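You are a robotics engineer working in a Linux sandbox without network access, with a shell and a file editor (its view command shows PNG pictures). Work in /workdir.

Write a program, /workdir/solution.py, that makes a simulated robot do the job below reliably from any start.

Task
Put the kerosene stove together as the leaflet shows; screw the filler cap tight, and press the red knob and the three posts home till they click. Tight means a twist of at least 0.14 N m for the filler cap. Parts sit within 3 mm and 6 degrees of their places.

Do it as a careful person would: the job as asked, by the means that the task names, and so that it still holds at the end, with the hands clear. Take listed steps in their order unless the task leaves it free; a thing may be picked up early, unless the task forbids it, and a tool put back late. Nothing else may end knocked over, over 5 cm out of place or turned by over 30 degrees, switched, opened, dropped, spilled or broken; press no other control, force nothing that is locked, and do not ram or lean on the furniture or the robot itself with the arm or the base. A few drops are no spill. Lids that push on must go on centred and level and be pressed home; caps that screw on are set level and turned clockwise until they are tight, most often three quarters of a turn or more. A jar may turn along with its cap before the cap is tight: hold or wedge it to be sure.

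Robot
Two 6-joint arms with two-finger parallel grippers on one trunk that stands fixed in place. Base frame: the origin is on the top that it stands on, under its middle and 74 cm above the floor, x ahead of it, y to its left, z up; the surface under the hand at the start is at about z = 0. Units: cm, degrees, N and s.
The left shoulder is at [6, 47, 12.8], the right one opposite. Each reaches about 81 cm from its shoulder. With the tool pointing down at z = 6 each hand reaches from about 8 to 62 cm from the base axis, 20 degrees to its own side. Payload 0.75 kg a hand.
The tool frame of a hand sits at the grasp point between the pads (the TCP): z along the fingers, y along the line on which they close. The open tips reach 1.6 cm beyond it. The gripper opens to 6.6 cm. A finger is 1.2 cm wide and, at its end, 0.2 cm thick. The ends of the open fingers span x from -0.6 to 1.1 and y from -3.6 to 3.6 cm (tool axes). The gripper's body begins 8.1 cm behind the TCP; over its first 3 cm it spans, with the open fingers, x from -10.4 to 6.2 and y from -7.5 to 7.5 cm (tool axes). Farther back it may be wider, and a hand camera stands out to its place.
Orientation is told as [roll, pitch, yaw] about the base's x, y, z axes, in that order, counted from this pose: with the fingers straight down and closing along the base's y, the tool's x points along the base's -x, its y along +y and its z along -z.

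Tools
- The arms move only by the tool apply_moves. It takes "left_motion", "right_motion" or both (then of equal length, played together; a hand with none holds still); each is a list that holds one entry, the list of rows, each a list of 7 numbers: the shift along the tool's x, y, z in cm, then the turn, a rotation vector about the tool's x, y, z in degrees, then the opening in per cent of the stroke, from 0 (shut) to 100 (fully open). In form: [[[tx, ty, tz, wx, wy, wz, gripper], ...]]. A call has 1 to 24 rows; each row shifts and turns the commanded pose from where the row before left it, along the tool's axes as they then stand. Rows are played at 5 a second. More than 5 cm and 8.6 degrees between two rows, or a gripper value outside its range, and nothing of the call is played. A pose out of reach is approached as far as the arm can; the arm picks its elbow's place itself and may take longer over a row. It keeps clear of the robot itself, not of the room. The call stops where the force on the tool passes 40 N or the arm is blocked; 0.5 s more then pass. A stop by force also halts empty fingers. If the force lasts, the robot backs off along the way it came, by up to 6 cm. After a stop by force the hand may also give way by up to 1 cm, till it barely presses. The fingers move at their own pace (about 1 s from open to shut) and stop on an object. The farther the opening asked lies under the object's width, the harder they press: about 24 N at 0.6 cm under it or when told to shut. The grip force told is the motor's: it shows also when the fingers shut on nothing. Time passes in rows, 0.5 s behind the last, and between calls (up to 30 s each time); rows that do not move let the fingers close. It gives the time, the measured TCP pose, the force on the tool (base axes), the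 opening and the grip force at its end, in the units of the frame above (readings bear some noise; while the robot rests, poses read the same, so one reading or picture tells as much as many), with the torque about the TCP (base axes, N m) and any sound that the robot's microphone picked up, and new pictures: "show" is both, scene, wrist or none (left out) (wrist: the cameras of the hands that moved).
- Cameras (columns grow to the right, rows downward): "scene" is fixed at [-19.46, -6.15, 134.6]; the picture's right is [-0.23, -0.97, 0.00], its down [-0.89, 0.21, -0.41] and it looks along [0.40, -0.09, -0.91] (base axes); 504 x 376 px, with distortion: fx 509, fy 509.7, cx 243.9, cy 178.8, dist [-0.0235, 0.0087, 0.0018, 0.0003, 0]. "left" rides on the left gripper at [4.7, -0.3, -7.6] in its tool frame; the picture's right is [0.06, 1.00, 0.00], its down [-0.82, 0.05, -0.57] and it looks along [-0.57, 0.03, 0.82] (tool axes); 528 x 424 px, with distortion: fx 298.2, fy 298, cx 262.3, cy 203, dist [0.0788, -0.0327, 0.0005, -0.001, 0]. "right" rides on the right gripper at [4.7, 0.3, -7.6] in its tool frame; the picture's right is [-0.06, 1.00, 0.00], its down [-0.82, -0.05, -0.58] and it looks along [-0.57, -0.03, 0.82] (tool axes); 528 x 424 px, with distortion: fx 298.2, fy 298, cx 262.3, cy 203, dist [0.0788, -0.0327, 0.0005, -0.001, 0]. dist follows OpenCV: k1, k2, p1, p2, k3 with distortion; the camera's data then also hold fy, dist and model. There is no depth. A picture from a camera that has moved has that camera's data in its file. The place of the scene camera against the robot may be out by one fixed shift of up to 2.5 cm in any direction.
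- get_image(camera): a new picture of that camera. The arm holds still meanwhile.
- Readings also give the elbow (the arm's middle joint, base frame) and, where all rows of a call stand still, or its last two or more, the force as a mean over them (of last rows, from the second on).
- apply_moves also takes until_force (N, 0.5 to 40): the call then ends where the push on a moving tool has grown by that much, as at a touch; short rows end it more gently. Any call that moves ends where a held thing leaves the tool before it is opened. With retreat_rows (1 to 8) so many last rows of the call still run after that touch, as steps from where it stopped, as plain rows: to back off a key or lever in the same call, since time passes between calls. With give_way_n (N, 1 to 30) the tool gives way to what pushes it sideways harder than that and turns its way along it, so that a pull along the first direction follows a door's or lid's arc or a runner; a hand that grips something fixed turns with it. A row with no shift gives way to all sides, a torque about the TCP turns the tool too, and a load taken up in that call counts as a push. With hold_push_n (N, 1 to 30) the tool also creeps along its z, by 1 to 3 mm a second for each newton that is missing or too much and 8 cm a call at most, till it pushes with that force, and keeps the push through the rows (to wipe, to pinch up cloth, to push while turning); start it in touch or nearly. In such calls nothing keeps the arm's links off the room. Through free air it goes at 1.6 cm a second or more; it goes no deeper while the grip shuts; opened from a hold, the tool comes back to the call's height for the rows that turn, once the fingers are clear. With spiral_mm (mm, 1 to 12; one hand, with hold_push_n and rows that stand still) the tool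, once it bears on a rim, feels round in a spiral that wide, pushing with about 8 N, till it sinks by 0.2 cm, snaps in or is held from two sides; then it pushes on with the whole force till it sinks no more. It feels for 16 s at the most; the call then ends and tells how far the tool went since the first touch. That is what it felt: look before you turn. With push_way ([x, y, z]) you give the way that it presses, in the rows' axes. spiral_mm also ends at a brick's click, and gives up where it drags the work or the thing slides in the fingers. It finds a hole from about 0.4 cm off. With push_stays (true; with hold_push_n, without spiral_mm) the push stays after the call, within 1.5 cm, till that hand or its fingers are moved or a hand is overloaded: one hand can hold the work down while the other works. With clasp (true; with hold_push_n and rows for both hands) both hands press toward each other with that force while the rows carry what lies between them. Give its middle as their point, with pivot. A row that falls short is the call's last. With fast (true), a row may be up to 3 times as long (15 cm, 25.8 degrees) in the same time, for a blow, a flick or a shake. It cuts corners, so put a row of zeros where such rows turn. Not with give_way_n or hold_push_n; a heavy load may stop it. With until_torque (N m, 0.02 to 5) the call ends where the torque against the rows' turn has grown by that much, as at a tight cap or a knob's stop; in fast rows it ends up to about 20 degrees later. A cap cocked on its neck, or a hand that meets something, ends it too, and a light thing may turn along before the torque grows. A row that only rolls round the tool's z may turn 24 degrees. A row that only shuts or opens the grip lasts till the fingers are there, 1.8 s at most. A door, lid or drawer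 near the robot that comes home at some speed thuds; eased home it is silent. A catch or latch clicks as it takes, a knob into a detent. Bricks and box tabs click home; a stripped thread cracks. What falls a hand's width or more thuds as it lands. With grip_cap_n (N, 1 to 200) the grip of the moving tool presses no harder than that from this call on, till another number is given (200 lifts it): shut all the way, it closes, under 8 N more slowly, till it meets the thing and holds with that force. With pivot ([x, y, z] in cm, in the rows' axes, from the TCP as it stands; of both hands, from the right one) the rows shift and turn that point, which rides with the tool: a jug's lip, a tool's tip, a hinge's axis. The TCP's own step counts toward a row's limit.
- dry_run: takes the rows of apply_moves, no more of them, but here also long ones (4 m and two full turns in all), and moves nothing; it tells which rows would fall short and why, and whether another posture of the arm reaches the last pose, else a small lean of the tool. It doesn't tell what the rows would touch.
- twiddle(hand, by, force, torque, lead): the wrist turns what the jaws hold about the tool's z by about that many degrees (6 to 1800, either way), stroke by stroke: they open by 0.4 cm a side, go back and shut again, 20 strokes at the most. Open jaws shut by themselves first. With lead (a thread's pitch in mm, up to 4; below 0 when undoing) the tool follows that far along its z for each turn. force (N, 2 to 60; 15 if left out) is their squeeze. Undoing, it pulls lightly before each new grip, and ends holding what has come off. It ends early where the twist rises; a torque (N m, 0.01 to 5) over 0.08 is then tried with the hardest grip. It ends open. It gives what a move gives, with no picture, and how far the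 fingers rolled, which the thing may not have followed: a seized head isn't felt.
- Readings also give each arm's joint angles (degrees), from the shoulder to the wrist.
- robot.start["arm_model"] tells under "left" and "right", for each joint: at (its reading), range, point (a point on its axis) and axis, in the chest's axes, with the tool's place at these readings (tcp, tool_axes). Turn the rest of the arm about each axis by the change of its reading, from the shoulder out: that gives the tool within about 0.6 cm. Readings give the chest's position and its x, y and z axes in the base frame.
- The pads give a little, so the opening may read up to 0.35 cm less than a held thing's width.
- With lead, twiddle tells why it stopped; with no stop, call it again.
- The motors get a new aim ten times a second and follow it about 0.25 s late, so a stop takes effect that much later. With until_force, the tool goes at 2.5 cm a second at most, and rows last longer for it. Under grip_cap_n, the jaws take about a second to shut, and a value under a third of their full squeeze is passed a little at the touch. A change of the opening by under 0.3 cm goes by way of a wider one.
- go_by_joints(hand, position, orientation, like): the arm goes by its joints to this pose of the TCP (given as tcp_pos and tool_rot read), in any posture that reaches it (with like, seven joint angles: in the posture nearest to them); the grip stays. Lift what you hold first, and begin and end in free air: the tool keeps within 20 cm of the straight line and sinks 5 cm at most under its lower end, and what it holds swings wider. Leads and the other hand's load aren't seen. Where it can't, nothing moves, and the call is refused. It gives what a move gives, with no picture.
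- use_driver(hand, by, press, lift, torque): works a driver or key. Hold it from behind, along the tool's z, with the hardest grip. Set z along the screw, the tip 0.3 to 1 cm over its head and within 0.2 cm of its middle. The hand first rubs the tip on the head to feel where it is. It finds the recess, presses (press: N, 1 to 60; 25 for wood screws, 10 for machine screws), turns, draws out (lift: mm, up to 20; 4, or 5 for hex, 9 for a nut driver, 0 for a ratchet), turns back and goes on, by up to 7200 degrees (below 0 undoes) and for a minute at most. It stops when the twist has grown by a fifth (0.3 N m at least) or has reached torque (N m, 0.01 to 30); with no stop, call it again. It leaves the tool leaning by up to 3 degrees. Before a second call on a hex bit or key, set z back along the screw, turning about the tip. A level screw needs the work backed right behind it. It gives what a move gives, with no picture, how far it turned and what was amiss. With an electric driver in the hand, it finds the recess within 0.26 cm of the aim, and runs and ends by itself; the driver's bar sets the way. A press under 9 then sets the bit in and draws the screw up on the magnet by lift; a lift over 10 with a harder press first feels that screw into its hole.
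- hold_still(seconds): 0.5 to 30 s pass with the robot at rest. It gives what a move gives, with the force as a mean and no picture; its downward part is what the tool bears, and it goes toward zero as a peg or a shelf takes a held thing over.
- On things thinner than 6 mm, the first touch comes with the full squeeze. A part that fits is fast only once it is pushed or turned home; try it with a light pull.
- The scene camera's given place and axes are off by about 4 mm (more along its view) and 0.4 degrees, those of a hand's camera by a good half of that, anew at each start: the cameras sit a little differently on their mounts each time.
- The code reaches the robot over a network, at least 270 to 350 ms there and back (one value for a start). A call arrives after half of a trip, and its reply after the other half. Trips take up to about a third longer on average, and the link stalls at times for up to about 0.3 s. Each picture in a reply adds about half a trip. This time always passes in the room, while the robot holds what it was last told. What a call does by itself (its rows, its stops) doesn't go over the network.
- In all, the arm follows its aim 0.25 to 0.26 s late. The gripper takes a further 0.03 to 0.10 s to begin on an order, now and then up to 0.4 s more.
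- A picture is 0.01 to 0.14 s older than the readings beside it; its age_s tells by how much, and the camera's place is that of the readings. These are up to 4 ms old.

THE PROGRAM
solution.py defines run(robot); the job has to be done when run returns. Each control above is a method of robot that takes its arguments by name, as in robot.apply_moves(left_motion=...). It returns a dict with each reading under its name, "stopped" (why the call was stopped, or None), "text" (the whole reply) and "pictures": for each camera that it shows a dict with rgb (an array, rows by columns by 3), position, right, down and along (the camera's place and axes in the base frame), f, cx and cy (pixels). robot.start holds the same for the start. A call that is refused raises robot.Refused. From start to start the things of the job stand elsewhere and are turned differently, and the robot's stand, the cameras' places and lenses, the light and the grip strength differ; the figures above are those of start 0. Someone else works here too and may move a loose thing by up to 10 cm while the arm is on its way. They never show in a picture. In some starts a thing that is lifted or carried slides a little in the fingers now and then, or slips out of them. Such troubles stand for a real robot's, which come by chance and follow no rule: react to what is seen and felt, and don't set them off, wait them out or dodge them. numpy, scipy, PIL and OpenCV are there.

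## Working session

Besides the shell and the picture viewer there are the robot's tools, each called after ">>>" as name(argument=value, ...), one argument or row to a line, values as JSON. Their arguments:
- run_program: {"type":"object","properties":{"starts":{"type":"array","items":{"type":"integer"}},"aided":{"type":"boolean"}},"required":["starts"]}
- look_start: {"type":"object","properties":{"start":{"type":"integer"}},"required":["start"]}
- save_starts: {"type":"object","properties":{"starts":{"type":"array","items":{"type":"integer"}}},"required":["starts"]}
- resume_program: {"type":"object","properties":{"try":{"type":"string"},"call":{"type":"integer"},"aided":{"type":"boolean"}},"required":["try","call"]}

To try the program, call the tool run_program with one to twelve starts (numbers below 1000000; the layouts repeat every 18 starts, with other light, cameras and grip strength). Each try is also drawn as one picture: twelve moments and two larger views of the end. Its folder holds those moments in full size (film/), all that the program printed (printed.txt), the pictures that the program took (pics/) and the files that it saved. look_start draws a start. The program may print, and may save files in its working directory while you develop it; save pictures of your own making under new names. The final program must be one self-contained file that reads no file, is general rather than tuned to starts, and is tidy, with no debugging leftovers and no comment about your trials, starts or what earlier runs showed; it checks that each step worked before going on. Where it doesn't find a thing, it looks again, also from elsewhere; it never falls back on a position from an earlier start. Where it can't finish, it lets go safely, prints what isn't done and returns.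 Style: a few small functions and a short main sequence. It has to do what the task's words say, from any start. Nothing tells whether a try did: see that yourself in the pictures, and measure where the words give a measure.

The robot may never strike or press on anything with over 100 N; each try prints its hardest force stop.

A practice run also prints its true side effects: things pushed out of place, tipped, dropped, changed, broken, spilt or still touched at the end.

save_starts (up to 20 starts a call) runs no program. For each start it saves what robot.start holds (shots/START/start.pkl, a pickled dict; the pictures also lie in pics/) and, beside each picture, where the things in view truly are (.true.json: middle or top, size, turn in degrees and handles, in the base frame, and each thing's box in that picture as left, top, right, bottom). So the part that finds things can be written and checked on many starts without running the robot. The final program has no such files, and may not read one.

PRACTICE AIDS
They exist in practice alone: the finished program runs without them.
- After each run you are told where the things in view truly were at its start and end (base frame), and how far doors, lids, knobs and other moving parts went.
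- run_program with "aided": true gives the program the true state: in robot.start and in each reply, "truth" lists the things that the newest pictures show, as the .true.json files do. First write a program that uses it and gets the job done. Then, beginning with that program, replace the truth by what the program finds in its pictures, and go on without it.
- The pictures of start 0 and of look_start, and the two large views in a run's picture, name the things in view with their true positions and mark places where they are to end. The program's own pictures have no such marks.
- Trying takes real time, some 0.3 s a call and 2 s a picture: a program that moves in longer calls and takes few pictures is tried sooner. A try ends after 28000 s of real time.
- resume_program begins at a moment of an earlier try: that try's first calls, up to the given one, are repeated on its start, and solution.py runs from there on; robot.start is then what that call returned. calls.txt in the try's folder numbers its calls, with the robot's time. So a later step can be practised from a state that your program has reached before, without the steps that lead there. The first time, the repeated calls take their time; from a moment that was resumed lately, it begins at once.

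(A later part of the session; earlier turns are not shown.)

>>> run_program(
  starts=[1,7,13,15,22,27],
  aided=true,
)

```text
start 1: the program ran to its end; ended at 190 s after 116 calls; force stops 0; side effects: none; picture: runs/005_start1/film.png
truly, at the start (base frame, cm): stove tank middle [33.0, -28.0, 4.3], turned -90.0 degrees; wick tube middle [15.7, 1.5, 3.1], turned 115.0 degrees; wick tube middle [17.8, -3.1, 3.1], turned 115.0 degrees; wick tube middle [19.9, -7.6, 3.1], turned 115.0 degrees; wick tube middle [22.0, -12.2, 3.1], turned 115.0 degrees; wick tube middle [21.9, -1.2, 3.1], turned 115.0 degrees; wick tube middle [24.0, -5.7, 3.1], turned 115.0 degrees; burner plate middle [42.6, -9.1, 1.0], turned -95.0 degrees; narrow sleeve middle [49.7, 3.8, 3.6], turned 99.0 degrees; wide sleeve middle [49.2, -68.4, 3.6], turned 75.0 degrees; heat shield middle [20.3, -63.5, 3.0], turned 96.0 degrees; flame spreader middle [48.6, -32.9, 1.2], turned 118.0 degrees; pot ring middle [37.4, -49.6, 1.2], turned -88.0 degrees; steel post middle [25.0, 4.1, 7.2], turned 115.0 degrees; steel post middle [27.5, -1.4, 7.2], turned 115.0 degrees; steel post middle [30.0, -6.8, 7.2], turned 115.0 degrees
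truly, at the end (base frame, cm): stove tank middle [33.0, -28.0, 4.3], turned -90.0 degrees; wick tube middle [15.7, 1.5, 3.1], turned 115.0 degrees; wick tube middle [17.8, -3.1, 3.1], turned 115.0 degrees; wick tube middle [19.9, -7.6, 3.1], turned 115.0 degrees; wick tube middle [22.0, -12.2, 3.1], turned 115.0 degrees; wick tube middle [21.9, -1.2, 3.1], turned 115.0 degrees; wick tube middle [24.0, -5.7, 3.1], turned 115.0 degrees; burner plate middle [42.6, -9.1, 1.0], turned -95.0 degrees; narrow sleeve middle [49.7, 3.8, 3.6], turned 99.0 degrees; wide sleeve middle [49.2, -68.4, 3.6], turned 75.0 degrees; heat shield middle [20.3, -63.5, 3.0], turned 96.0 degrees; flame spreader middle [48.6, -32.9, 1.2], turned 118.0 degrees; pot ring middle [37.4, -49.6, 1.2], turned -88.0 degrees; steel post middle [25.0, 4.1, 7.2], turned 115.0 degrees; steel post middle [27.5, -1.4, 7.2], turned 115.0 degrees; steel post middle [30.0, -6.8, 7.2], turned 115.0 degrees
, -0.7, -1.6] w 6.59 q [20.3, -13.0, 0.0, 111.7, 2.5, 73.7, -89.8]
right t 155.3 cmd [ 25.57 -29.36  16.88] [  8.8   2.  -17. ] err [ 0.14 -0.16 -0.46] [-1.  1.  0.] F [1.6, 1.8, -0.2] w 6.59 q [36.6, -19.7, 0.0, 122.9, 7.0, 72.4, 51.8]
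right t 157.3 cmd [ 22.96 -23.56  17.46] [ -5.6 -14.8 -25.7] err [-0.07 -0.27 -0.63] [-1.   0.8 -0.3] F [-0.6, -3.0, -0.7] w 6.59 q [63.9, -8.4, 0.0, 112.6, -14.5, 83.1, 93.0]
right t 159.9 cmd [ 29.44 -28.72  16.07] [-5.2  3.7 23. ] err [-0.4  -0.1  -0.61] [-0.7  0.9  0. ] F [-3.0, -0.9, -0.8] w 6.59 q [40.9, -6.3, 0.0, 111.9, -3.8, 80.8, 18.4]
right t 162.7 cmd [ 33.29 -36.44  16.65] [-2.8 -5.6 84.7] err [-0.16  0.07 -0.67] [-0.8  1.1 -0.1] F [1.5, 1.1, 0.4] w 6.59 q [19.0, -13.4, 0.0, 117.8, 3.7, 72.1, -66.5]
right t 165.3 cmd [ 25.95 -33.04  17.53] [ 1.  -7.6 32.1] err [ 0.05 -0.06 -0.41] [-0.6  1.  -0.3] F [3.5, 0.4, -0.2] w 6.59 q [34.3, -25.1, 0.0, 125.7, 0.7, 73.0, 2.2]
right t 167.1 cmd [ 29.46 -27.5   14.18] [ 3.2  4.1 16. ] err [-0.25 -0.41 -0.6 ] [-1.   0.8 -0.3] F [-1.4, -2.0, -0.8] w 6.59 q [36.6, -5.5, 0.0, 114.6, 4.3, 75.0, 19.8]
right t 171.1 cmd [ 45.4  -35.35  15.8 ] [ 14.8 -23.3 124.2] err [-0.4   0.2  -0.73] [-0.5  1.3 -0.3] F [-5.1, 0.3, -1.8] w 6.59 q [10.1, 27.0, 0.0, 71.0, 14.6, 106.4, -115.6]
right t 173.7 cmd [ 32.34 -37.9   20.03] [ 6.6 -2.  74.9] err [ 0.08 -0.16 -0.55] [-0.2  1.  -0.4] F [3.6, 0.7, 0.3] w 6.59 q [15.1, -11.1, 0.0, 108.9, 5.1, 87.9, -59.9]
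right t 177.5 cmd [ 30.61 -29.12  14.54] [ 12.2   5.2 -24. ] err [ 0.02 -0.17 -0.67] [-1.   1.  -0.1] F [2.7, 1.1, -0.3] w 6.59 q [28.4, -11.2, 0.0, 120.7, 12.3, 65.7, 48.5]
right t 180.1 cmd [ 25.9  -30.57  14.  ] [ -8.6 -18.   20.5] err [-0.04 -0.1  -0.42] [-0.5  1.  -1. ] F [1.4, 1.8, 0.9] w 6.59 q [52.1, -23.1, 0.0, 133.2, -18.7, 61.7, 41.5]
right t 182.5 cmd [ 28.68 -27.31  14.  ] [ 10.   -4.3 -24.7] err [-0.48 -0.36 -0.64] [-1.1  0.8  0.2] F [-1.6, -1.9, 0.2] w 6.59 q [41.0, -15.1, 0.0, 125.1, 0.1, 60.5, 65.0]
right t 184.3 cmd [ 29.52 -25.62  17.2 ] [-2.   9.8 -4.9] err [-0.37 -0.19 -0.74] [-0.8  0.7 -0.4] F [-3.2, -1.9, -1.1] w 6.59 q [39.1, -1.1, 0.0, 104.3, 5.4, 86.3, 43.4]
right t 186.1 cmd [ 22.89 -29.46  19.43] [ 6.8 -5.6 -0.4] err [ 0.1   0.06 -0.43] [-0.9  1.  -0.3] F [2.5, 0.8, 0.5] w 6.59 q [45.4, -26.2, 0.0, 123.0, 0.8, 75.8, 45.6]
right t 189.9 cmd [ 40.08 -34.63  21.97] [ 12.4   0.3 107.2] err [-0.4   0.17 -0.74] [-0.4  1.3 -0.3] F [-3.6, -1.3, -1.2] w 6.59 q [20.2, 9.2, 0.0, 82.3, 0.4, 102.2, -86.7]
real 234.8113296031952

start 7: the program ran to its end; ended at 195 s after 116 calls; force stops 0; side effects: none; picture: runs/005_start7/film.png
truly, at the start (base frame, cm): stove tank middle [34.1, -18.3, 4.3], turned -91.0 degrees; wick tube middle [18.7, 15.2, 3.1], turned 68.0 degrees; wick tube middle [16.8, 10.6, 3.1], turned 68.0 degrees; wick tube middle [15.0, 5.9, 3.1], turned 68.0 degrees; wick tube middle [13.1, 1.3, 3.1], turned 68.0 degrees; wick tube middle [21.0, 8.9, 3.1], turned 68.0 degrees; wick tube middle [19.1, 4.3, 3.1], turned 68.0 degrees; burner plate middle [42.8, 0.9, 1.0], turned -97.0 degrees; narrow sleeve middle [40.6, 16.7, 3.6], turned 107.0 degrees; wide sleeve middle [38.1, -57.5, 3.6], turned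 68.0 degrees; heat shield middle [22.2, -54.9, 3.0], turned 68.0 degrees; flame spreader middle [49.4, -22.5, 1.2], turned 101.0 degrees; pot ring middle [39.5, -40.0, 1.2], turned -90.0 degrees; steel post middle [26.9, 10.3, 7.2], turned 68.0 degrees; steel post middle [24.7, 4.7, 7.2], turned 68.0 degrees; steel post middle [22.5, -0.8, 7.2], turned 68.0 degrees
truly, at the end (base frame, cm): stove tank middle [34.1, -18.3, 4.3], turned -91.0 degrees; wick tube middle [18.7, 15.2, 3.1], turned 68.0 degrees; wick tube middle [16.8, 10.6, 3.1], turned 68.0 degrees; wick tube middle [15.0, 5.9, 3.1], turned 68.0 degrees; wick tube middle [13.1, 1.3, 3.1], turned 68.0 degrees; wick tube middle [21.0, 8.9, 3.1], turned 68.0 degrees; wick tube middle [19.1, 4.3, 3.1], turned 68.0 degrees; burner plate middle [42.8, 0.9, 1.0], turned -97.0 degrees; narrow sleeve middle [40.6, 16.7, 3.6], turned 107.0 degrees; wide sleeve middle [38.1, -57.5, 3.6], turned 68.0 degrees; heat shield middle [22.2, -54.9, 3.0], turned 68.0 degrees; flame spreader middle [49.4, -22.5, 1.2], turned 101.0 degrees; pot ring middle [39.5, -40.0, 1.2], turned -90.0 degrees; steel post middle [26.9, 10.3, 7.2], turned 68.0 degrees; steel post middle [24.7, 4.7, 7.2], turned 68.0 degrees; steel post middle [22.5, -0.8, 7.2], turned 68.0 degrees
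F [-3.1, -1.5, -1.9] w 6.59 q [34.9, -2.7, 0.0, 101.0, 0.2, 73.9, -74.7]
right t 159.2 cmd [ 26.67 -19.66  16.88] [  8.8   2.  -17. ] err [ 0.1  -0.11 -0.75] [-1.3  0.6 -0.1] F [2.9, 3.1, -0.1] w 6.59 q [49.8, -5.5, 0.0, 109.6, 5.2, 70.1, 65.5]
right t 161.2 cmd [ 24.06 -13.86  17.46] [ -5.6 -14.8 -25.7] err [-0.11 -0.3  -0.63] [-1.2  0.7 -0.2] F [0.0, -3.2, -0.2] w 6.59 q [68.7, 8.7, 0.0, 92.0, -14.0, 87.7, 96.8]
right t 163.9 cmd [ 30.54 -19.02  16.07] [-5.2  3.7 23. ] err [-0.43 -0.26 -0.77] [-1.1  0.9 -0.3] F [-2.3, -3.4, -1.7] w 6.59 q [50.6, 7.8, 0.0, 95.0, -2.9, 84.4, 28.2]
right t 166.7 cmd [ 34.39 -26.74  16.65] [-2.8 -5.6 84.7] err [-0.27  0.12 -0.83] [-1.2  1.3 -0.4] F [2.3, 2.7, 0.9] w 6.59 q [34.7, -3.3, 0.0, 107.5, 2.3, 71.8, -50.2]
right t 169.3 cmd [ 27.05 -23.34  17.53] [ 1.  -7.6 32.1] err [-0.01 -0.02 -0.58] [-1.1  0.9 -0.2] F [2.6, 2.3, 0.8] w 6.59 q [49.1, -10.7, 0.0, 113.5, -1.3, 71.2, 17.3]
right t 171.2 cmd [ 30.56 -17.8   14.18] [ 3.2  4.1 16. ] err [-0.59 -0.22 -0.72] [-0.8  0.6  0.5] F [-1.3, -3.1, -1.0] w 6.59 q [47.9, 7.4, 0.0, 98.9, 4.9, 76.6, 30.2]
right t 175.3 cmd [ 46.5  -25.65  15.8 ] [ 14.8 -23.3 124.2] err [-0.36  0.06 -0.77] [-0.8  1.2 -0.5] F [-6.5, -1.9, -1.9] w 6.59 q [20.3, 35.5, 0.0, 56.7, 19.0, 108.9, -103.4]
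right t 178.0 cmd [ 33.44 -28.2   20.03] [ 6.6 -2.  74.9] err [ 0.14  0.06 -0.64] [-0.8  1.4 -0. ] F [3.6, 1.2, 0.1] w 6.59 q [30.7, -1.4, 0.0, 98.6, 6.1, 87.5, -44.7]
right t 181.8 cmd [ 31.71 -19.42  14.54] [ 12.2   5.2 -24. ] err [ 0.04 -0.02 -0.26] [-0.5  0.4  0.1] F [0.1, -0.5, 1.4] w 6.59 q [41.9, 0.2, 0.0, 107.4, 10.7, 64.4, 62.3]
right t 184.5 cmd [ 27.   -20.87  14.  ] [ -8.6 -18.   20.5] err [ 0.08  0.05 -0.72] [-1.1  0.9 -1. ] F [2.5, 2.7, 0.8] w 6.59 q [61.8, -5.4, 0.0, 117.1, -20.3, 63.6, 51.7]
right t 186.9 cmd [ 29.78 -17.61  14.  ] [ 10.   -4.3 -24.7] err [-0.3  -0.29 -0.7 ] [-1.3  0.9  0.1] F [-2.0, -2.5, -1.6] w 6.59 q [52.1, -0.2, 0.0, 109.3, -2.1, 61.7, 77.1]
right t 188.8 cmd [ 30.62 -15.92  17.2 ] [-2.   9.8 -4.9] err [-0.28 -0.19 -0.81] [-1.2  0.6 -0.6] F [-2.7, -3.2, -1.2] w 6.59 q [48.5, 13.2, 0.0, 85.7, 6.5, 89.8, 53.4]
right t 190.7 cmd [ 23.99 -19.76  19.43] [ 6.8 -5.6 -0.4] err [ 0.2  -0.05 -0.73] [-1.4  1.1 -0.2] F [2.6, 2.5, 0.8] w 6.59 q [56.8, -10.0, 0.0, 109.3, -1.0, 73.7, 57.3]
right t 194.5 cmd [ 41.18 -24.93  21.97] [ 12.4   0.3 107.2] err [-0.42  0.14 -0.68] [-0.7  1.2 -0.6] F [-4.6, -2.5, -0.7] w 6.59 q [31.2, 20.3, 0.0, 66.3, 2.9, 107.0, -74.9]
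real 234.36407136917114

start 13: the program ran to its end; ended at 191 s after 116 calls; force stops 0; side effects: none; picture: runs/005_start13/film.png
truly, at the start (base frame, cm): stove tank middle [32.5, -18.5, 4.3], turned -89.0 degrees; wick tube middle [16.0, 13.9, 3.1], turned 76.0 degrees; wick tube middle [14.8, 9.0, 3.1], turned 76.0 degrees; wick tube middle [13.6, 4.2, 3.1], turned 76.0 degrees; wick tube middle [12.4, -0.7, 3.1], turned 76.0 degrees; wick tube middle [19.2, 7.9, 3.1], turned 76.0 degrees; wick tube middle [18.0, 3.1, 3.1], turned 76.0 degrees; burner plate middle [44.7, -0.5, 1.0], turned -90.0 degrees; narrow sleeve middle [48.8, 11.2, 3.6], turned 127.0 degrees; wide sleeve middle [46.1, -57.4, 3.6], turned 88.0 degrees; heat shield middle [24.3, -55.2, 3.0], turned 105.0 degrees; flame spreader middle [47.5, -22.9, 1.2], turned 92.0 degrees; pot ring middle [42.0, -41.0, 1.2], turned -90.0 degrees; steel post middle [24.9, 10.2, 7.2], turned 76.0 degrees; steel post middle [23.4, 4.3, 7.2], turned 76.0 degrees; steel post middle [22.0, -1.5, 7.2], turned 76.0 degrees
truly, at the end (base frame, cm): stove tank middle [32.5, -18.5, 4.3], turned -89.0 degrees; wick tube middle [16.0, 13.9, 3.1], turned 76.0 degrees; wick tube middle [14.8, 9.0, 3.1], turned 76.0 degrees; wick tube middle [13.6, 4.2, 3.1], turned 76.0 degrees; wick tube middle [12.4, -0.7, 3.1], turned 76.0 degrees; wick tube middle [19.2, 7.9, 3.1], turned 76.0 degrees; wick tube middle [18.0, 3.1, 3.1], turned 76.0 degrees; burner plate middle [44.7, -0.5, 1.0], turned -90.0 degrees; narrow sleeve middle [48.8, 11.2, 3.6], turned 127.0 degrees; wide sleeve middle [46.1, -57.4, 3.6], turned 88.0 degrees; heat shield middle [24.3, -55.2, 3.0], turned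 105.0 degrees; flame spreader middle [47.5, -22.9, 1.2], turned 92.0 degrees; pot ring middle [42.0, -41.0, 1.2], turned -90.0 degrees; steel post middle [24.9, 10.2, 7.2], turned 76.0 degrees; steel post middle [23.4, 4.3, 7.2], turned 76.0 degrees; steel post middle [22.0, -1.5, 7.2], turned 76.0 degrees
6  1.  -0.2] F [-2.5, -1.2, -1.0] w 6.6 q [35.9, -5.5, 0.0, 104.2, 0.1, 73.3, -73.8]
right t 156.0 cmd [ 25.07 -19.86  16.88] [  8.8   2.  -17. ] err [ 0.17 -0.16 -0.77] [-1.1  0.6  0. ] F [2.8, 1.9, 0.3] w 6.6 q [51.5, -7.6, 0.0, 112.0, 5.3, 69.6, 67.0]
right t 158.0 cmd [ 22.46 -14.06  17.46] [ -5.6 -14.8 -25.7] err [ 0.07 -0.35 -0.85] [-0.9  0.4 -0.4] F [-1.4, -4.8, -1.8] w 6.6 q [70.6, 7.3, 0.0, 94.2, -13.8, 87.0, 98.9]
right t 160.5 cmd [ 28.94 -19.22  16.07] [-5.2  3.7 23. ] err [-0.27 -0.18 -0.73] [-1.   0.4 -0.3] F [-2.8, -2.8, -0.1] w 6.6 q [52.3, 5.7, 0.0, 97.7, -3.1, 83.5, 29.9]
right t 163.3 cmd [ 32.79 -26.94  16.65] [-2.8 -5.6 84.7] err [-0.06  0.11 -0.75] [-0.9  1.1 -0.2] F [3.1, 1.7, 0.6] w 6.6 q [35.7, -5.8, 0.0, 110.1, 2.4, 71.4, -49.3]
right t 165.9 cmd [ 25.45 -23.54  17.53] [ 1.  -7.6 32.1] err [ 0.21 -0.17 -0.75] [-0.7  0.9 -0. ] F [1.0, 2.6, 1.0] w 6.6 q [50.6, -13.1, 0.0, 116.0, -1.3, 70.7, 18.8]
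right t 167.7 cmd [ 28.96 -18.    14.18] [ 3.2  4.1 16. ] err [-0.34 -0.26 -0.91] [-1.1  0.8  0.5] F [-2.1, -3.6, -0.7] w 6.6 q [49.2, 5.8, 0.0, 101.5, 5.0, 75.9, 31.5]
right t 171.7 cmd [ 44.9  -25.85  15.8 ] [ 14.8 -23.3 124.2] err [-0.28 -0.12 -0.89] [-1.   1.3 -0.6] F [-5.1, -1.7, -0.9] w 6.6 q [20.6, 31.8, 0.0, 63.3, 18.6, 106.3, -104.0]
right t 174.3 cmd [ 31.84 -28.4   20.03] [ 6.6 -2.  74.9] err [ 0.24 -0.05 -0.67] [-0.6  1.1 -0.2] F [3.6, 0.4, 1.3] w 6.6 q [31.5, -4.2, 0.0, 101.9, 6.2, 86.8, -43.8]
right t 178.1 cmd [ 30.11 -19.62  14.54] [ 12.2   5.2 -24. ] err [ 0.21 -0.31 -0.31] [-0.3  0.4 -0.1] F [1.0, -0.3, 2.3] w 6.6 q [42.9, -2.4, 0.0, 110.5, 10.7, 63.5, 63.3]
right t 180.8 cmd [ 25.4  -21.07  14.  ] [ -8.6 -18.   20.5] err [ 0.12 -0.02 -0.67] [-1.   0.9 -0.8] F [1.8, 2.2, 1.2] w 6.6 q [64.1, -7.3, 0.0, 119.0, -20.4, 64.1, 53.8]
right t 183.3 cmd [ 28.18 -17.81  14.  ] [ 10.   -4.3 -24.7] err [-0.54 -0.32 -0.94] [-1.5  0.9  0.5] F [-1.5, -3.3, -1.7] w 6.6 q [54.4, -2.2, 0.0, 112.2, -2.6, 61.2, 79.2]
right t 185.2 cmd [ 29.02 -16.12  17.2 ] [-2.   9.8 -4.9] err [-0.46 -0.26 -0.88] [-1.   0.4 -0.3] F [-2.7, -2.9, -1.1] w 6.6 q [50.1, 10.4, 0.0, 89.7, 6.7, 88.2, 54.6]
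right t 186.9 cmd [ 22.39 -19.96  19.43] [ 6.8 -5.6 -0.4] err [-0.02 -0.11 -0.96] [-1.1  0.9 -0.5] F [2.8, 3.3, 0.0] w 6.6 q [59.5, -12.4, 0.0, 112.2, -1.4, 72.9, 60.3]
right t 190.9 cmd [ 39.58 -25.13  21.97] [ 12.4   0.3 107.2] err [-0.24  0.2  -0.82] [-0.8  1.1 -0.6] F [-3.5, -3.0, -0.9] w 6.6 q [32.0, 17.3, 0.0, 71.0, 3.0, 105.1, -74.3]
real 239.9140658378601

start 15: the program ran to its end; ended at 196 s after 116 calls; force stops 0; side effects: none; picture: runs/005_start15/film.png
truly, at the start (base frame, cm): stove tank middle [33.0, -18.0, 4.3], turned -90.0 degrees; wick tube middle [23.1, 13.9, 3.1], turned 73.0 degrees; wick tube middle [21.6, 9.1, 3.1], turned 73.0 degrees; wick tube middle [20.1, 4.3, 3.1], turned 73.0 degrees; wick tube middle [18.6, -0.4, 3.1], turned 73.0 degrees; wick tube middle [25.9, 7.8, 3.1], turned 73.0 degrees; wick tube middle [24.4, 3.0, 3.1], turned 73.0 degrees; burner plate middle [43.8, 1.4, 1.0], turned -90.0 degrees; narrow sleeve middle [41.2, 12.5, 3.6], turned 93.0 degrees; wide sleeve middle [55.7, -49.4, 3.6], turned 72.0 degrees; heat shield middle [27.9, -57.9, 3.0], turned 94.0 degrees; flame spreader middle [50.5, -20.8, 1.2], turned 106.0 degrees; pot ring middle [37.8, -39.5, 1.2], turned -90.0 degrees; steel post middle [31.7, 9.6, 7.2], turned 73.0 degrees; steel post middle [29.9, 3.9, 7.2], turned 73.0 degrees; steel post middle [28.2, -1.8, 7.2], turned 73.0 degrees
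truly, at the end (base frame, cm): stove tank middle [33.0, -18.0, 4.3], turned -90.0 degrees; wick tube middle [23.1, 13.9, 3.1], turned 73.0 degrees; wick tube middle [21.6, 9.1, 3.1], turned 73.0 degrees; wick tube middle [20.1, 4.3, 3.1], turned 73.0 degrees; wick tube middle [18.6, -0.4, 3.1], turned 73.0 degrees; wick tube middle [25.9, 7.8, 3.1], turned 73.0 degrees; wick tube middle [24.4, 3.0, 3.1], turned 73.0 degrees; burner plate middle [43.8, 1.4, 1.0], turned -90.0 degrees; narrow sleeve middle [41.2, 12.5, 3.6], turned 93.0 degrees; wide sleeve middle [55.7, -49.4, 3.6], turned 72.0 degrees; heat shield middle [27.9, -57.9, 3.0], turned 94.0 degrees; flame spreader middle [50.5, -20.8, 1.2], turned 106.0 degrees; pot ring middle [37.8, -39.5, 1.2], turned -90.0 degrees; steel post middle [31.7, 9.6, 7.2], turned 73.0 degrees; steel post middle [29.9, 3.9, 7.2], turned 73.0 degrees; steel post middle [28.2, -1.8, 7.2], turned 73.0 degrees
F [-2.5, -2.3, -1.8] w 6.61 q [36.2, -4.1, 0.0, 102.7, 0.0, 73.6, -73.2]
right t 160.1 cmd [ 25.57 -19.36  16.88] [  8.8   2.  -17. ] err [ 0.18 -0.08 -0.73] [-1.2  0.9 -0.1] F [2.6, 2.4, 0.2] w 6.61 q [51.4, -6.1, 0.0, 110.2, 5.3, 70.1, 67.1]
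right t 162.1 cmd [ 22.96 -13.56  17.46] [ -5.6 -14.8 -25.7] err [-0.12 -0.22 -0.76] [-1.2  0.6 -0.1] F [-1.8, -4.6, -1.3] w 6.61 q [70.5, 8.7, 0.0, 92.3, -13.8, 87.8, 98.4]
right t 164.8 cmd [ 29.44 -18.72  16.07] [-5.2  3.7 23. ] err [-0.19 -0.12 -0.57] [-0.8  0.4 -0.4] F [-0.3, 0.6, 0.7] w 6.61 q [52.0, 7.0, 0.0, 95.6, -2.9, 84.2, 29.7]
right t 167.6 cmd [ 33.29 -26.44  16.65] [-2.8 -5.6 84.7] err [-0.06  0.04 -0.81] [-1.   1.2 -0.2] F [3.2, 2.0, 0.0] w 6.61 q [35.8, -4.5, 0.0, 108.8, 2.3, 71.4, -49.2]
right t 170.3 cmd [ 25.95 -23.04  17.53] [ 1.  -7.6 32.1] err [ 0.06 -0.03 -0.49] [-0.8  0.7 -0.3] F [0.8, 2.1, 0.1] w 6.61 q [51.0, -11.8, 0.0, 114.4, -1.6, 71.1, 19.5]
right t 172.2 cmd [ 29.46 -17.5   14.18] [ 3.2  4.1 16. ] err [-0.44 -0.4  -0.73] [-1.2  0.9  0.4] F [-2.3, -2.9, -1.6] w 6.61 q [49.0, 6.7, 0.0, 99.9, 5.0, 76.7, 31.5]
right t 176.2 cmd [ 45.4  -25.35  15.8 ] [ 14.8 -23.3 124.2] err [-0.39 -0.05 -0.85] [-0.8  1.  -0.8] F [-6.4, -2.6, -1.2] w 6.61 q [20.9, 32.9, 0.0, 61.3, 19.0, 106.7, -103.3]
right t 178.8 cmd [ 32.34 -27.9   20.03] [ 6.6 -2.  74.9] err [ 0.1   0.13 -0.81] [-0.6  1.3 -0. ] F [3.2, 2.2, 1.2] w 6.61 q [32.1, -2.9, 0.0, 100.6, 6.3, 86.7, -43.4]
right t 182.7 cmd [ 30.61 -19.12  14.54] [ 12.2   5.2 -24. ] err [ 0.03 -0.16 -0.15] [-0.4  0.4  0.1] F [1.8, 0.7, 0.5] w 6.61 q [43.3, -1.2, 0.0, 108.8, 10.5, 64.0, 63.8]
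right t 185.3 cmd [ 25.9  -20.57  14.  ] [ -8.6 -18.   20.5] err [ 0.02 -0.13 -0.7 ] [-0.9  1.  -0.6] F [1.9, 3.6, -0.9] w 6.61 q [63.7, -6.4, 0.0, 118.1, -20.2, 64.0, 53.1]
right t 187.8 cmd [ 28.68 -17.31  14.  ] [ 10.   -4.3 -24.7] err [-0.35 -0.46 -0.85] [-1.3  0.7  0.1] F [-1.8, -2.6, -0.6] w 6.61 q [53.9, -1.2, 0.0, 110.8, -2.7, 61.2, 79.2]
right t 189.6 cmd [ 29.52 -15.62  17.2 ] [-2.   9.8 -4.9] err [-0.32 -0.25 -0.85] [-1.   0.8 -0.3] F [-2.4, -3.5, -1.2] w 6.61 q [49.8, 12.1, 0.0, 87.4, 6.9, 89.1, 54.2]
right t 191.5 cmd [ 22.89 -19.46  19.43] [ 6.8 -5.6 -0.4] err [ 0.05 -0.05 -0.79] [-1.2  0.8 -0.1] F [1.8, 2.9, 1.1] w 6.61 q [59.2, -10.9, 0.0, 110.4, -1.4, 73.2, 59.6]
right t 195.4 cmd [ 40.08 -24.63  21.97] [ 12.4   0.3 107.2] err [-0.42  0.05 -0.73] [-0.8  1.4 -0.5] F [-4.4, -2.6, -2.7] w 6.61 q [32.1, 18.5, 0.0, 69.1, 3.2, 106.0, -74.2]
real 230.11795735359192

start 22: the program ran to its end; ended at 195 s after 116 calls; force stops 0; side effects: none; picture: runs/005_start22/film.png
truly, at the start (base frame, cm): stove tank middle [33.0, -18.0, 4.3], turned -90.0 degrees; wick tube middle [17.4, 14.3, 3.1], turned 65.0 degrees; wick tube middle [15.3, 9.8, 3.1], turned 65.0 degrees; wick tube middle [13.1, 5.3, 3.1], turned 65.0 degrees; wick tube middle [11.0, 0.7, 3.1], turned 65.0 degrees; wick tube middle [19.3, 7.9, 3.1], turned 65.0 degrees; wick tube middle [17.2, 3.3, 3.1], turned 65.0 degrees; burner plate middle [39.6, 0.9, 1.0], turned -89.0 degrees; narrow sleeve middle [39.7, 13.3, 3.6], turned 83.0 degrees; wide sleeve middle [43.5, -58.7, 3.6], turned 79.0 degrees; heat shield middle [27.3, -56.7, 3.0], turned 99.0 degrees; flame spreader middle [48.4, -22.3, 1.2], turned 82.0 degrees; pot ring middle [38.7, -39.4, 1.2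], turned -90.0 degrees; steel post middle [25.3, 8.9, 7.2], turned 65.0 degrees; steel post middle [22.8, 3.5, 7.2], turned 65.0 degrees; steel post middle [20.2, -1.9, 7.2], turned 65.0 degrees
truly, at the end (base frame, cm): stove tank middle [33.0, -18.0, 4.3], turned -90.0 degrees; wick tube middle [17.4, 14.3, 3.1], turned 65.0 degrees; wick tube middle [15.3, 9.8, 3.1], turned 65.0 degrees; wick tube middle [13.1, 5.3, 3.1], turned 65.0 degrees; wick tube middle [11.0, 0.7, 3.1], turned 65.0 degrees; wick tube middle [19.3, 7.9, 3.1], turned 65.0 degrees; wick tube middle [17.2, 3.3, 3.1], turned 65.0 degrees; burner plate middle [39.6, 0.9, 1.0], turned -89.0 degrees; narrow sleeve middle [39.7, 13.3, 3.6], turned 83.0 degrees; wide sleeve middle [43.5, -58.7, 3.6], turned 79.0 degrees; heat shield middle [27.3, -56.7, 3.0], turned 99.0 degrees; flame spreader middle [48.4, -22.3, 1.2], turned 82.0 degrees; pot ring middle [38.7, -39.4, 1.2], turned -90.0 degrees; steel post middle [25.3, 8.9, 7.2], turned 65.0 degrees; steel post middle [22.8, 3.5, 7.2], turned 65.0 degrees; steel post middle [20.2, -1.9, 7.2], turned 65.0 degrees
9  1.1 -0.3] F [-2.5, -2.0, -3.0] w 6.6 q [36.3, -4.0, 0.0, 102.4, -0.2, 73.9, -73.2]
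right t 159.3 cmd [ 25.57 -19.36  16.88] [  8.8   2.  -17. ] err [ 0.23 -0.02 -0.53] [-1.   0.7 -0.1] F [1.6, 3.1, 1.2] w 6.6 q [51.4, -6.3, 0.0, 110.1, 5.3, 70.1, 67.1]
right t 161.3 cmd [ 22.96 -13.56  17.46] [ -5.6 -14.8 -25.7] err [-0.16 -0.35 -0.67] [-1.   0.7 -0.1] F [-1.3, -4.2, -2.0] w 6.6 q [70.4, 8.3, 0.0, 92.5, -13.6, 87.8, 98.3]
right t 163.9 cmd [ 29.44 -18.72  16.07] [-5.2  3.7 23. ] err [-0.23 -0.28 -0.55] [-0.8  0.4 -0.4] F [-2.5, -2.9, -0.2] w 6.6 q [51.9, 6.7, 0.0, 95.9, -2.8, 84.1, 29.6]
right t 166.7 cmd [ 33.29 -26.44  16.65] [-2.8 -5.6 84.7] err [-0.09  0.04 -0.66] [-0.9  1.1 -0.4] F [2.9, 3.1, 1.6] w 6.6 q [35.8, -4.7, 0.0, 108.8, 2.4, 71.5, -49.0]
right t 169.3 cmd [ 25.95 -23.04  17.53] [ 1.  -7.6 32.1] err [ 0.06 -0.14 -0.61] [-0.7  0.5 -0.1] F [3.0, 2.2, 0.6] w 6.6 q [50.9, -12.0, 0.0, 114.9, -1.6, 70.6, 19.2]
right t 171.2 cmd [ 29.46 -17.5   14.18] [ 3.2  4.1 16. ] err [-0.41 -0.34 -0.81] [-1.2  0.8  0.5] F [-3.3, -2.7, -0.6] w 6.6 q [49.1, 6.8, 0.0, 99.9, 4.9, 76.5, 31.5]
right t 175.4 cmd [ 45.4  -25.35  15.8 ] [ 14.8 -23.3 124.2] err [-0.43  0.05 -0.8 ] [-0.9  1.3 -0.3] F [-6.1, -2.3, -0.5] w 6.6 q [21.1, 33.1, 0.0, 60.9, 19.0, 107.2, -103.4]
right t 178.1 cmd [ 32.34 -27.9   20.03] [ 6.6 -2.  74.9] err [ 0.15 -0.   -0.62] [-0.7  1.  -0.1] F [4.0, 1.5, 1.5] w 6.6 q [32.0, -3.1, 0.0, 100.6, 6.2, 86.8, -43.4]
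right t 181.9 cmd [ 30.61 -19.12  14.54] [ 12.2   5.2 -24. ] err [ 0.07 -0.25 -0.36] [-0.5  0.3 -0.2] F [0.5, 0.3, 0.8] w 6.6 q [43.2, -1.2, 0.0, 109.1, 10.4, 63.6, 63.9]
right t 184.5 cmd [ 25.9  -20.57  14.  ] [ -8.6 -18.   20.5] err [ 0.14 -0.05 -0.69] [-1.   0.7 -0.9] F [2.2, 3.2, 0.0] w 6.6 q [63.8, -6.0, 0.0, 117.8, -20.5, 64.0, 53.6]
right t 187.0 cmd [ 28.68 -17.31  14.  ] [ 10.   -4.3 -24.7] err [-0.47 -0.45 -0.88] [-1.3  0.7  0.3] F [-2.4, -1.9, -1.6] w 6.6 q [54.0, -1.4, 0.0, 111.1, -2.6, 61.1, 79.1]
right t 188.8 cmd [ 29.52 -15.62  17.2 ] [-2.   9.8 -4.9] err [-0.32 -0.34 -0.91] [-1.2  0.7 -0.5] F [-3.3, -2.4, -1.7] w 6.6 q [49.8, 12.0, 0.0, 87.5, 6.7, 89.1, 54.4]
right t 190.6 cmd [ 22.89 -19.46  19.43] [ 6.8 -5.6 -0.4] err [ 0.32 -0.13 -0.62] [-1.2  1.1 -0.2] F [2.5, 2.3, 1.3] w 6.6 q [58.5, -10.7, 0.0, 109.8, -1.0, 73.7, 58.9]
right t 194.4 cmd [ 40.08 -24.63  21.97] [ 12.4   0.3 107.2] err [-0.33  0.03 -0.91] [-0.8  1.1 -0.6] F [-4.4, -2.5, -2.0] w 6.6 q [32.1, 18.5, 0.0, 69.4, 3.1, 105.5, -74.0]
real 236.89965224266052

start 27: the program ran to its end; ended at 191 s after 116 calls; force stops 0; side effects: none; picture: runs/005_start27/film.png
truly, at the start (base frame, cm): stove tank middle [33.0, -18.0, 4.3], turned -90.0 degrees; wick tube middle [24.0, 12.9, 3.1], turned 79.0 degrees; wick tube middle [23.1, 8.0, 3.1], turned 79.0 degrees; wick tube middle [22.2, 3.1, 3.1], turned 79.0 degrees; wick tube middle [21.3, -1.8, 3.1], turned 79.0 degrees; wick tube middle [27.5, 7.2, 3.1], turned 79.0 degrees; wick tube middle [26.6, 2.2, 3.1], turned 79.0 degrees; burner plate middle [45.0, 0.3, 1.0], turned -87.0 degrees; narrow sleeve middle [44.7, 14.7, 3.6], turned 60.0 degrees; wide sleeve middle [39.9, -57.9, 3.6], turned 78.0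 degrees; heat shield middle [22.1, -55.6, 3.0], turned 120.0 degrees; flame spreader middle [48.6, -23.6, 1.2], turned 69.0 degrees; pot ring middle [39.5, -40.0, 1.2], turned -90.0 degrees; steel post middle [33.1, 9.7, 7.2], turned 79.0 degrees; steel post middle [32.0, 3.8, 7.2], turned 79.0 degrees; steel post middle [30.9, -2.1, 7.2], turned 79.0 degrees
truly, at the end (base frame, cm): stove tank middle [33.0, -18.0, 4.3], turned -90.0 degrees; wick tube middle [24.0, 12.9, 3.1], turned 79.0 degrees; wick tube middle [23.1, 8.0, 3.1], turned 79.0 degrees; wick tube middle [22.2, 3.1, 3.1], turned 79.0 degrees; wick tube middle [21.3, -1.8, 3.1], turned 79.0 degrees; wick tube middle [27.5, 7.2, 3.1], turned 79.0 degrees; wick tube middle [26.6, 2.2, 3.1], turned 79.0 degrees; burner plate middle [45.0, 0.3, 1.0], turned -87.0 degrees; narrow sleeve middle [44.7, 14.7, 3.6], turned 60.0 degrees; wide sleeve middle [39.9, -57.9, 3.6], turned 78.0 degrees; heat shield middle [22.1, -55.6, 3.0], turned 120.0 degrees; flame spreader middle [48.6, -23.6, 1.2], turned 69.0 degrees; pot ring middle [39.5, -40.0, 1.2], turned -90.0 degrees; steel post middle [33.1, 9.7, 7.2], turned 79.0 degrees; steel post middle [32.0, 3.8, 7.2], turned 79.0 degrees; steel post middle [30.9, -2.1, 7.2], turned 79.0 degrees
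[-0.7  1.1 -0.4] F [-1.0, -1.4, -1.6] w 6.6 q [36.2, -4.1, 0.0, 102.6, 0.0, 73.6, -73.3]
right t 155.6 cmd [ 25.57 -19.36  16.88] [  8.8   2.  -17. ] err [ 0.15 -0.11 -0.74] [-1.2  0.7  0.1] F [2.0, 2.9, 0.4] w 6.6 q [51.5, -6.3, 0.0, 110.4, 5.2, 69.9, 67.0]
right t 157.5 cmd [ 22.96 -13.56  17.46] [ -5.6 -14.8 -25.7] err [ 0.02 -0.45 -0.73] [-1.2  0.8 -0.4] F [-0.9, -4.4, -1.0] w 6.6 q [70.1, 8.4, 0.0, 92.6, -13.7, 87.8, 98.2]
right t 160.1 cmd [ 29.44 -18.72  16.07] [-5.2  3.7 23. ] err [-0.33 -0.16 -0.6 ] [-1.   0.7 -0.4] F [-2.2, -1.7, -0.5] w 6.6 q [52.1, 6.9, 0.0, 95.8, -2.8, 84.3, 29.8]
right t 163.0 cmd [ 33.29 -26.44  16.65] [-2.8 -5.6 84.7] err [-0.23  0.15 -0.7 ] [-0.9  1.  -0.2] F [2.8, 1.5, 0.9] w 6.6 q [36.2, -4.8, 0.0, 109.0, 2.2, 71.4, -48.8]
right t 165.6 cmd [ 25.95 -23.04  17.53] [ 1.  -7.6 32.1] err [ 0.09 -0.01 -0.63] [-0.8  0.8 -0. ] F [2.5, 2.5, 0.7] w 6.6 q [50.9, -11.7, 0.0, 114.4, -1.4, 71.0, 19.1]
right t 167.4 cmd [ 29.46 -17.5   14.18] [ 3.2  4.1 16. ] err [-0.51 -0.23 -0.82] [-1.   0.8  0.5] F [-2.3, -2.4, -0.7] w 6.6 q [49.3, 6.9, 0.0, 99.8, 5.1, 76.5, 31.6]
right t 171.4 cmd [ 45.4  -25.35  15.8 ] [ 14.8 -23.3 124.2] err [-0.32 -0.07 -0.75] [-0.7  1.2 -0.8] F [-5.0, -2.6, -1.0] w 6.6 q [20.8, 33.0, 0.0, 60.9, 19.2, 107.0, -103.2]
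right t 174.0 cmd [ 32.34 -27.9   20.03] [ 6.6 -2.  74.9] err [ 0.26 -0.06 -0.76] [-0.8  1.2 -0.3] F [3.2, 1.8, 1.3] w 6.6 q [31.8, -2.9, 0.0, 100.5, 6.1, 86.9, -43.4]
right t 177.9 cmd [ 30.61 -19.12  14.54] [ 12.2   5.2 -24. ] err [ 0.04 -0.15 -0.28] [-0.5  0.5 -0.4] F [1.0, 0.3, 1.5] w 6.6 q [43.4, -1.1, 0.0, 108.9, 10.4, 63.8, 64.3]
right t 180.5 cmd [ 25.9  -20.57  14.  ] [ -8.6 -18.   20.5] err [ 0.06 -0.08 -0.63] [-1.  1. -1.] F [1.9, 2.7, 0.6] w 6.6 q [63.7, -6.1, 0.0, 117.7, -20.2, 64.3, 53.5]
right t 182.9 cmd [ 28.68 -17.31  14.  ] [ 10.   -4.3 -24.7] err [-0.39 -0.29 -0.74] [-1.1  0.8  0.4] F [-1.6, -2.6, -0.3] w 6.6 q [54.0, -1.1, 0.0, 110.5, -2.4, 61.3, 78.7]
right t 184.8 cmd [ 29.52 -15.62  17.2 ] [-2.   9.8 -4.9] err [-0.27 -0.31 -0.84] [-1.   0.5 -0.2] F [-2.1, -2.4, -0.6] w 6.6 q [49.8, 11.9, 0.0, 87.5, 6.6, 88.9, 54.2]
right t 186.6 cmd [ 22.89 -19.46  19.43] [ 6.8 -5.6 -0.4] err [ 0.19 -0.28 -0.8 ] [-1.2  0.8 -0.4] F [3.3, 2.8, 0.4] w 6.6 q [58.8, -11.2, 0.0, 110.7, -1.4, 73.1, 59.5]
right t 190.4 cmd [ 40.08 -24.63  21.97] [ 12.4   0.3 107.2] err [-0.35 -0.08 -0.9 ] [-0.7  1.3 -0.6] F [-3.5, -2.1, -2.0] w 6.6 q [32.0, 18.4, 0.0, 69.6, 3.1, 105.6, -74.3]
real 239.46279215812683
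```

```bash
cd /workdir; ls runs; grep -h -e real -e STOP -e SHORT runs/005*/printed.txt; head -30 runs/005_start7/printed.txt | cut -c1-200
```

```text
002_start9
003_start9
004_start4
004_start9
005_start1
005_start13
005_start15
005_start22
005_start27
005_start7
real 234.8113296031952
real 239.9140658378601
real 230.11795735359192
real 236.89965224266052
real 239.46279215812683
real 234.36407136917114
right t 1.3 cmd [ 39. -47.  27.] [-0.1  1.1  0.3] err [ 0.09  0.1  -0.62] [-0.1  0.9 -0.1] F [-0.5, -0.5, -2.2] w 6.59 q [0.2, -3.7, 0.0, 87.6, -0.2, 98.2, -0.1]
clock: 3.3
left_tcp_pos: [39.48, 47.2, 20.23]
left_tool_rot: [0.1, 1.1, -0.1]
left_force: [0.1, 1.0, -0.3]
left_moment: [0.01, 0.03, 0.05]
left_width: 6.59
left_grip_force: 0.0
left_joint angles: [-0.3, -3.7, 0.0, 99.3, -0.1, 85.5, -0.4]
left_elbow: [10.01, 46.99, 43.09]
right_tcp_pos: [33.92, -18.59, 23.24]
right_tool_rot: [0.0, 1.3, 40.2]
right_force: [-2.5, -2.4, -1.7]
right_moment: [-0.05, 0.01, 0.07]
right_width: 6.59
right_grip_force: 0.0
right_joint angles: [45.4, 8.6, 0.0, 78.3, 0.1, 94.5, 5.1]
right_elbow: [13.3, -39.6, 41.62]
chest position: [0.01, 0.01, 12.81]
chest axes: [[1.0, 0.0, 0.0], [0.0, 1.0, 0.0], [0.0, 0.0, 1.0]]
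right t 4.7 cmd [ 34.1 -18.3  24. ] [ 0.  0. 40.] err [-0.15 -0.26 -0.73] [-0.8  1.   0.2] F [-2.8, -3.8, -2.1] w 6.59 q [45.4, 8.6, 0.0, 78.2, 0.1, 94.5, 5.2]
right t 6.2 cmd [ 34.1 -18.3  16. ] [ 0.  0. 40.] err [-0.01 -0.1  -0.12] [-0.2  0.4  0.1] F [-0.1, 0.1, 1.5] w 6.59 q [45.4, 9.3, 0.0, 91.4, 0.1, 79.7, 5.3]
right t 7.3 cmd [ 32.77 -16.65  15.63] [ 1.7  2.2 39.7] err [-0.32 -0.52 -0.71] [-1.   0.6  0.2] F [-2.3, -3.3, -1.6] w 6.59 q [47.6, 11.2, 0.0, 90.8, 1.8, 81.4, 7.3]
right t 8.4 cmd [ 32.94 -16.85  15.68] [ 1.5  2.  39.7] err [-0.37 -0.22 -0.75] [-1.   0.8  0.2] F [-1.3, -0.4, 0.1] w 6.59 q [47.6, 11.3, 0.0, 90.6, 1.7, 81.2, 7.3]
right t 9.5 cmd [ 33.11 -17.06  15.72] [ 1.3  1.7 39.8] err [-0.42 -0.07 -0.79] [-1.   0.9  0.1] F [-0.9, -0.3, 0.2] w 6.59 q [47.5, 11.3, 0.0, 90.6, 1.5, 81.0, 7.3]
right t 10.5 cmd [ 33.28 -17.26  15.77] [ 1.1  1.4 39.8] err [-0.3   0.04 -0.84] [-0.9  1.   0.1] F [0.4, 1.7, 0.0] w 6.59 q [47.2, 11.3, 0.0, 90.6, 1.3, 80.7, 7.0]
right t 11.6 cmd [ 33.45 -17.47  15.82] [ 0.9  1.1 39.8] err [-0.27  0.06 -0.91] [-1.   1.1 -0. ] F [0.6, 0.5, 1.2] w 6.59 q [46.9, 11.3, 0.0, 90.6, 1.2, 80.7, 6.8]
right t 12.7 cmd [ 33.61 -17.68  15.86] [ 0.6  0.8 39.9] err [-0.21  0.14 -0.93] [-1.   1.3 -0.1] F [1.8, 2.1, 0.5] w 6.59 q [46.6, 11.3, 0.0, 90.7, 1.0, 80.5, 6.5]
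right t 13.8 cmd [ 33.78 -17.88  15.91] [ 0.4  0.5 39.9] err [-0.18  0.19 -1.07] [-1.3  1.1 -0. ] F [2.8, 3.0, 0.5] w 6.59 q [46.5, 11.3, 0.0, 90.8, 0.4, 80.2, 6.5]
right t 14.8 cmd [ 33.94 -18.09  15.95] [ 0.2  0.3 40. ] err [-0.21  0.21 -1.13] [-1.1  1.2 -0.1] F [3.6, 4.3, -0.2] w 6.59 q [46.2, 11.0, 0.0, 91.3, 0.4, 79.7, 6.2]
```

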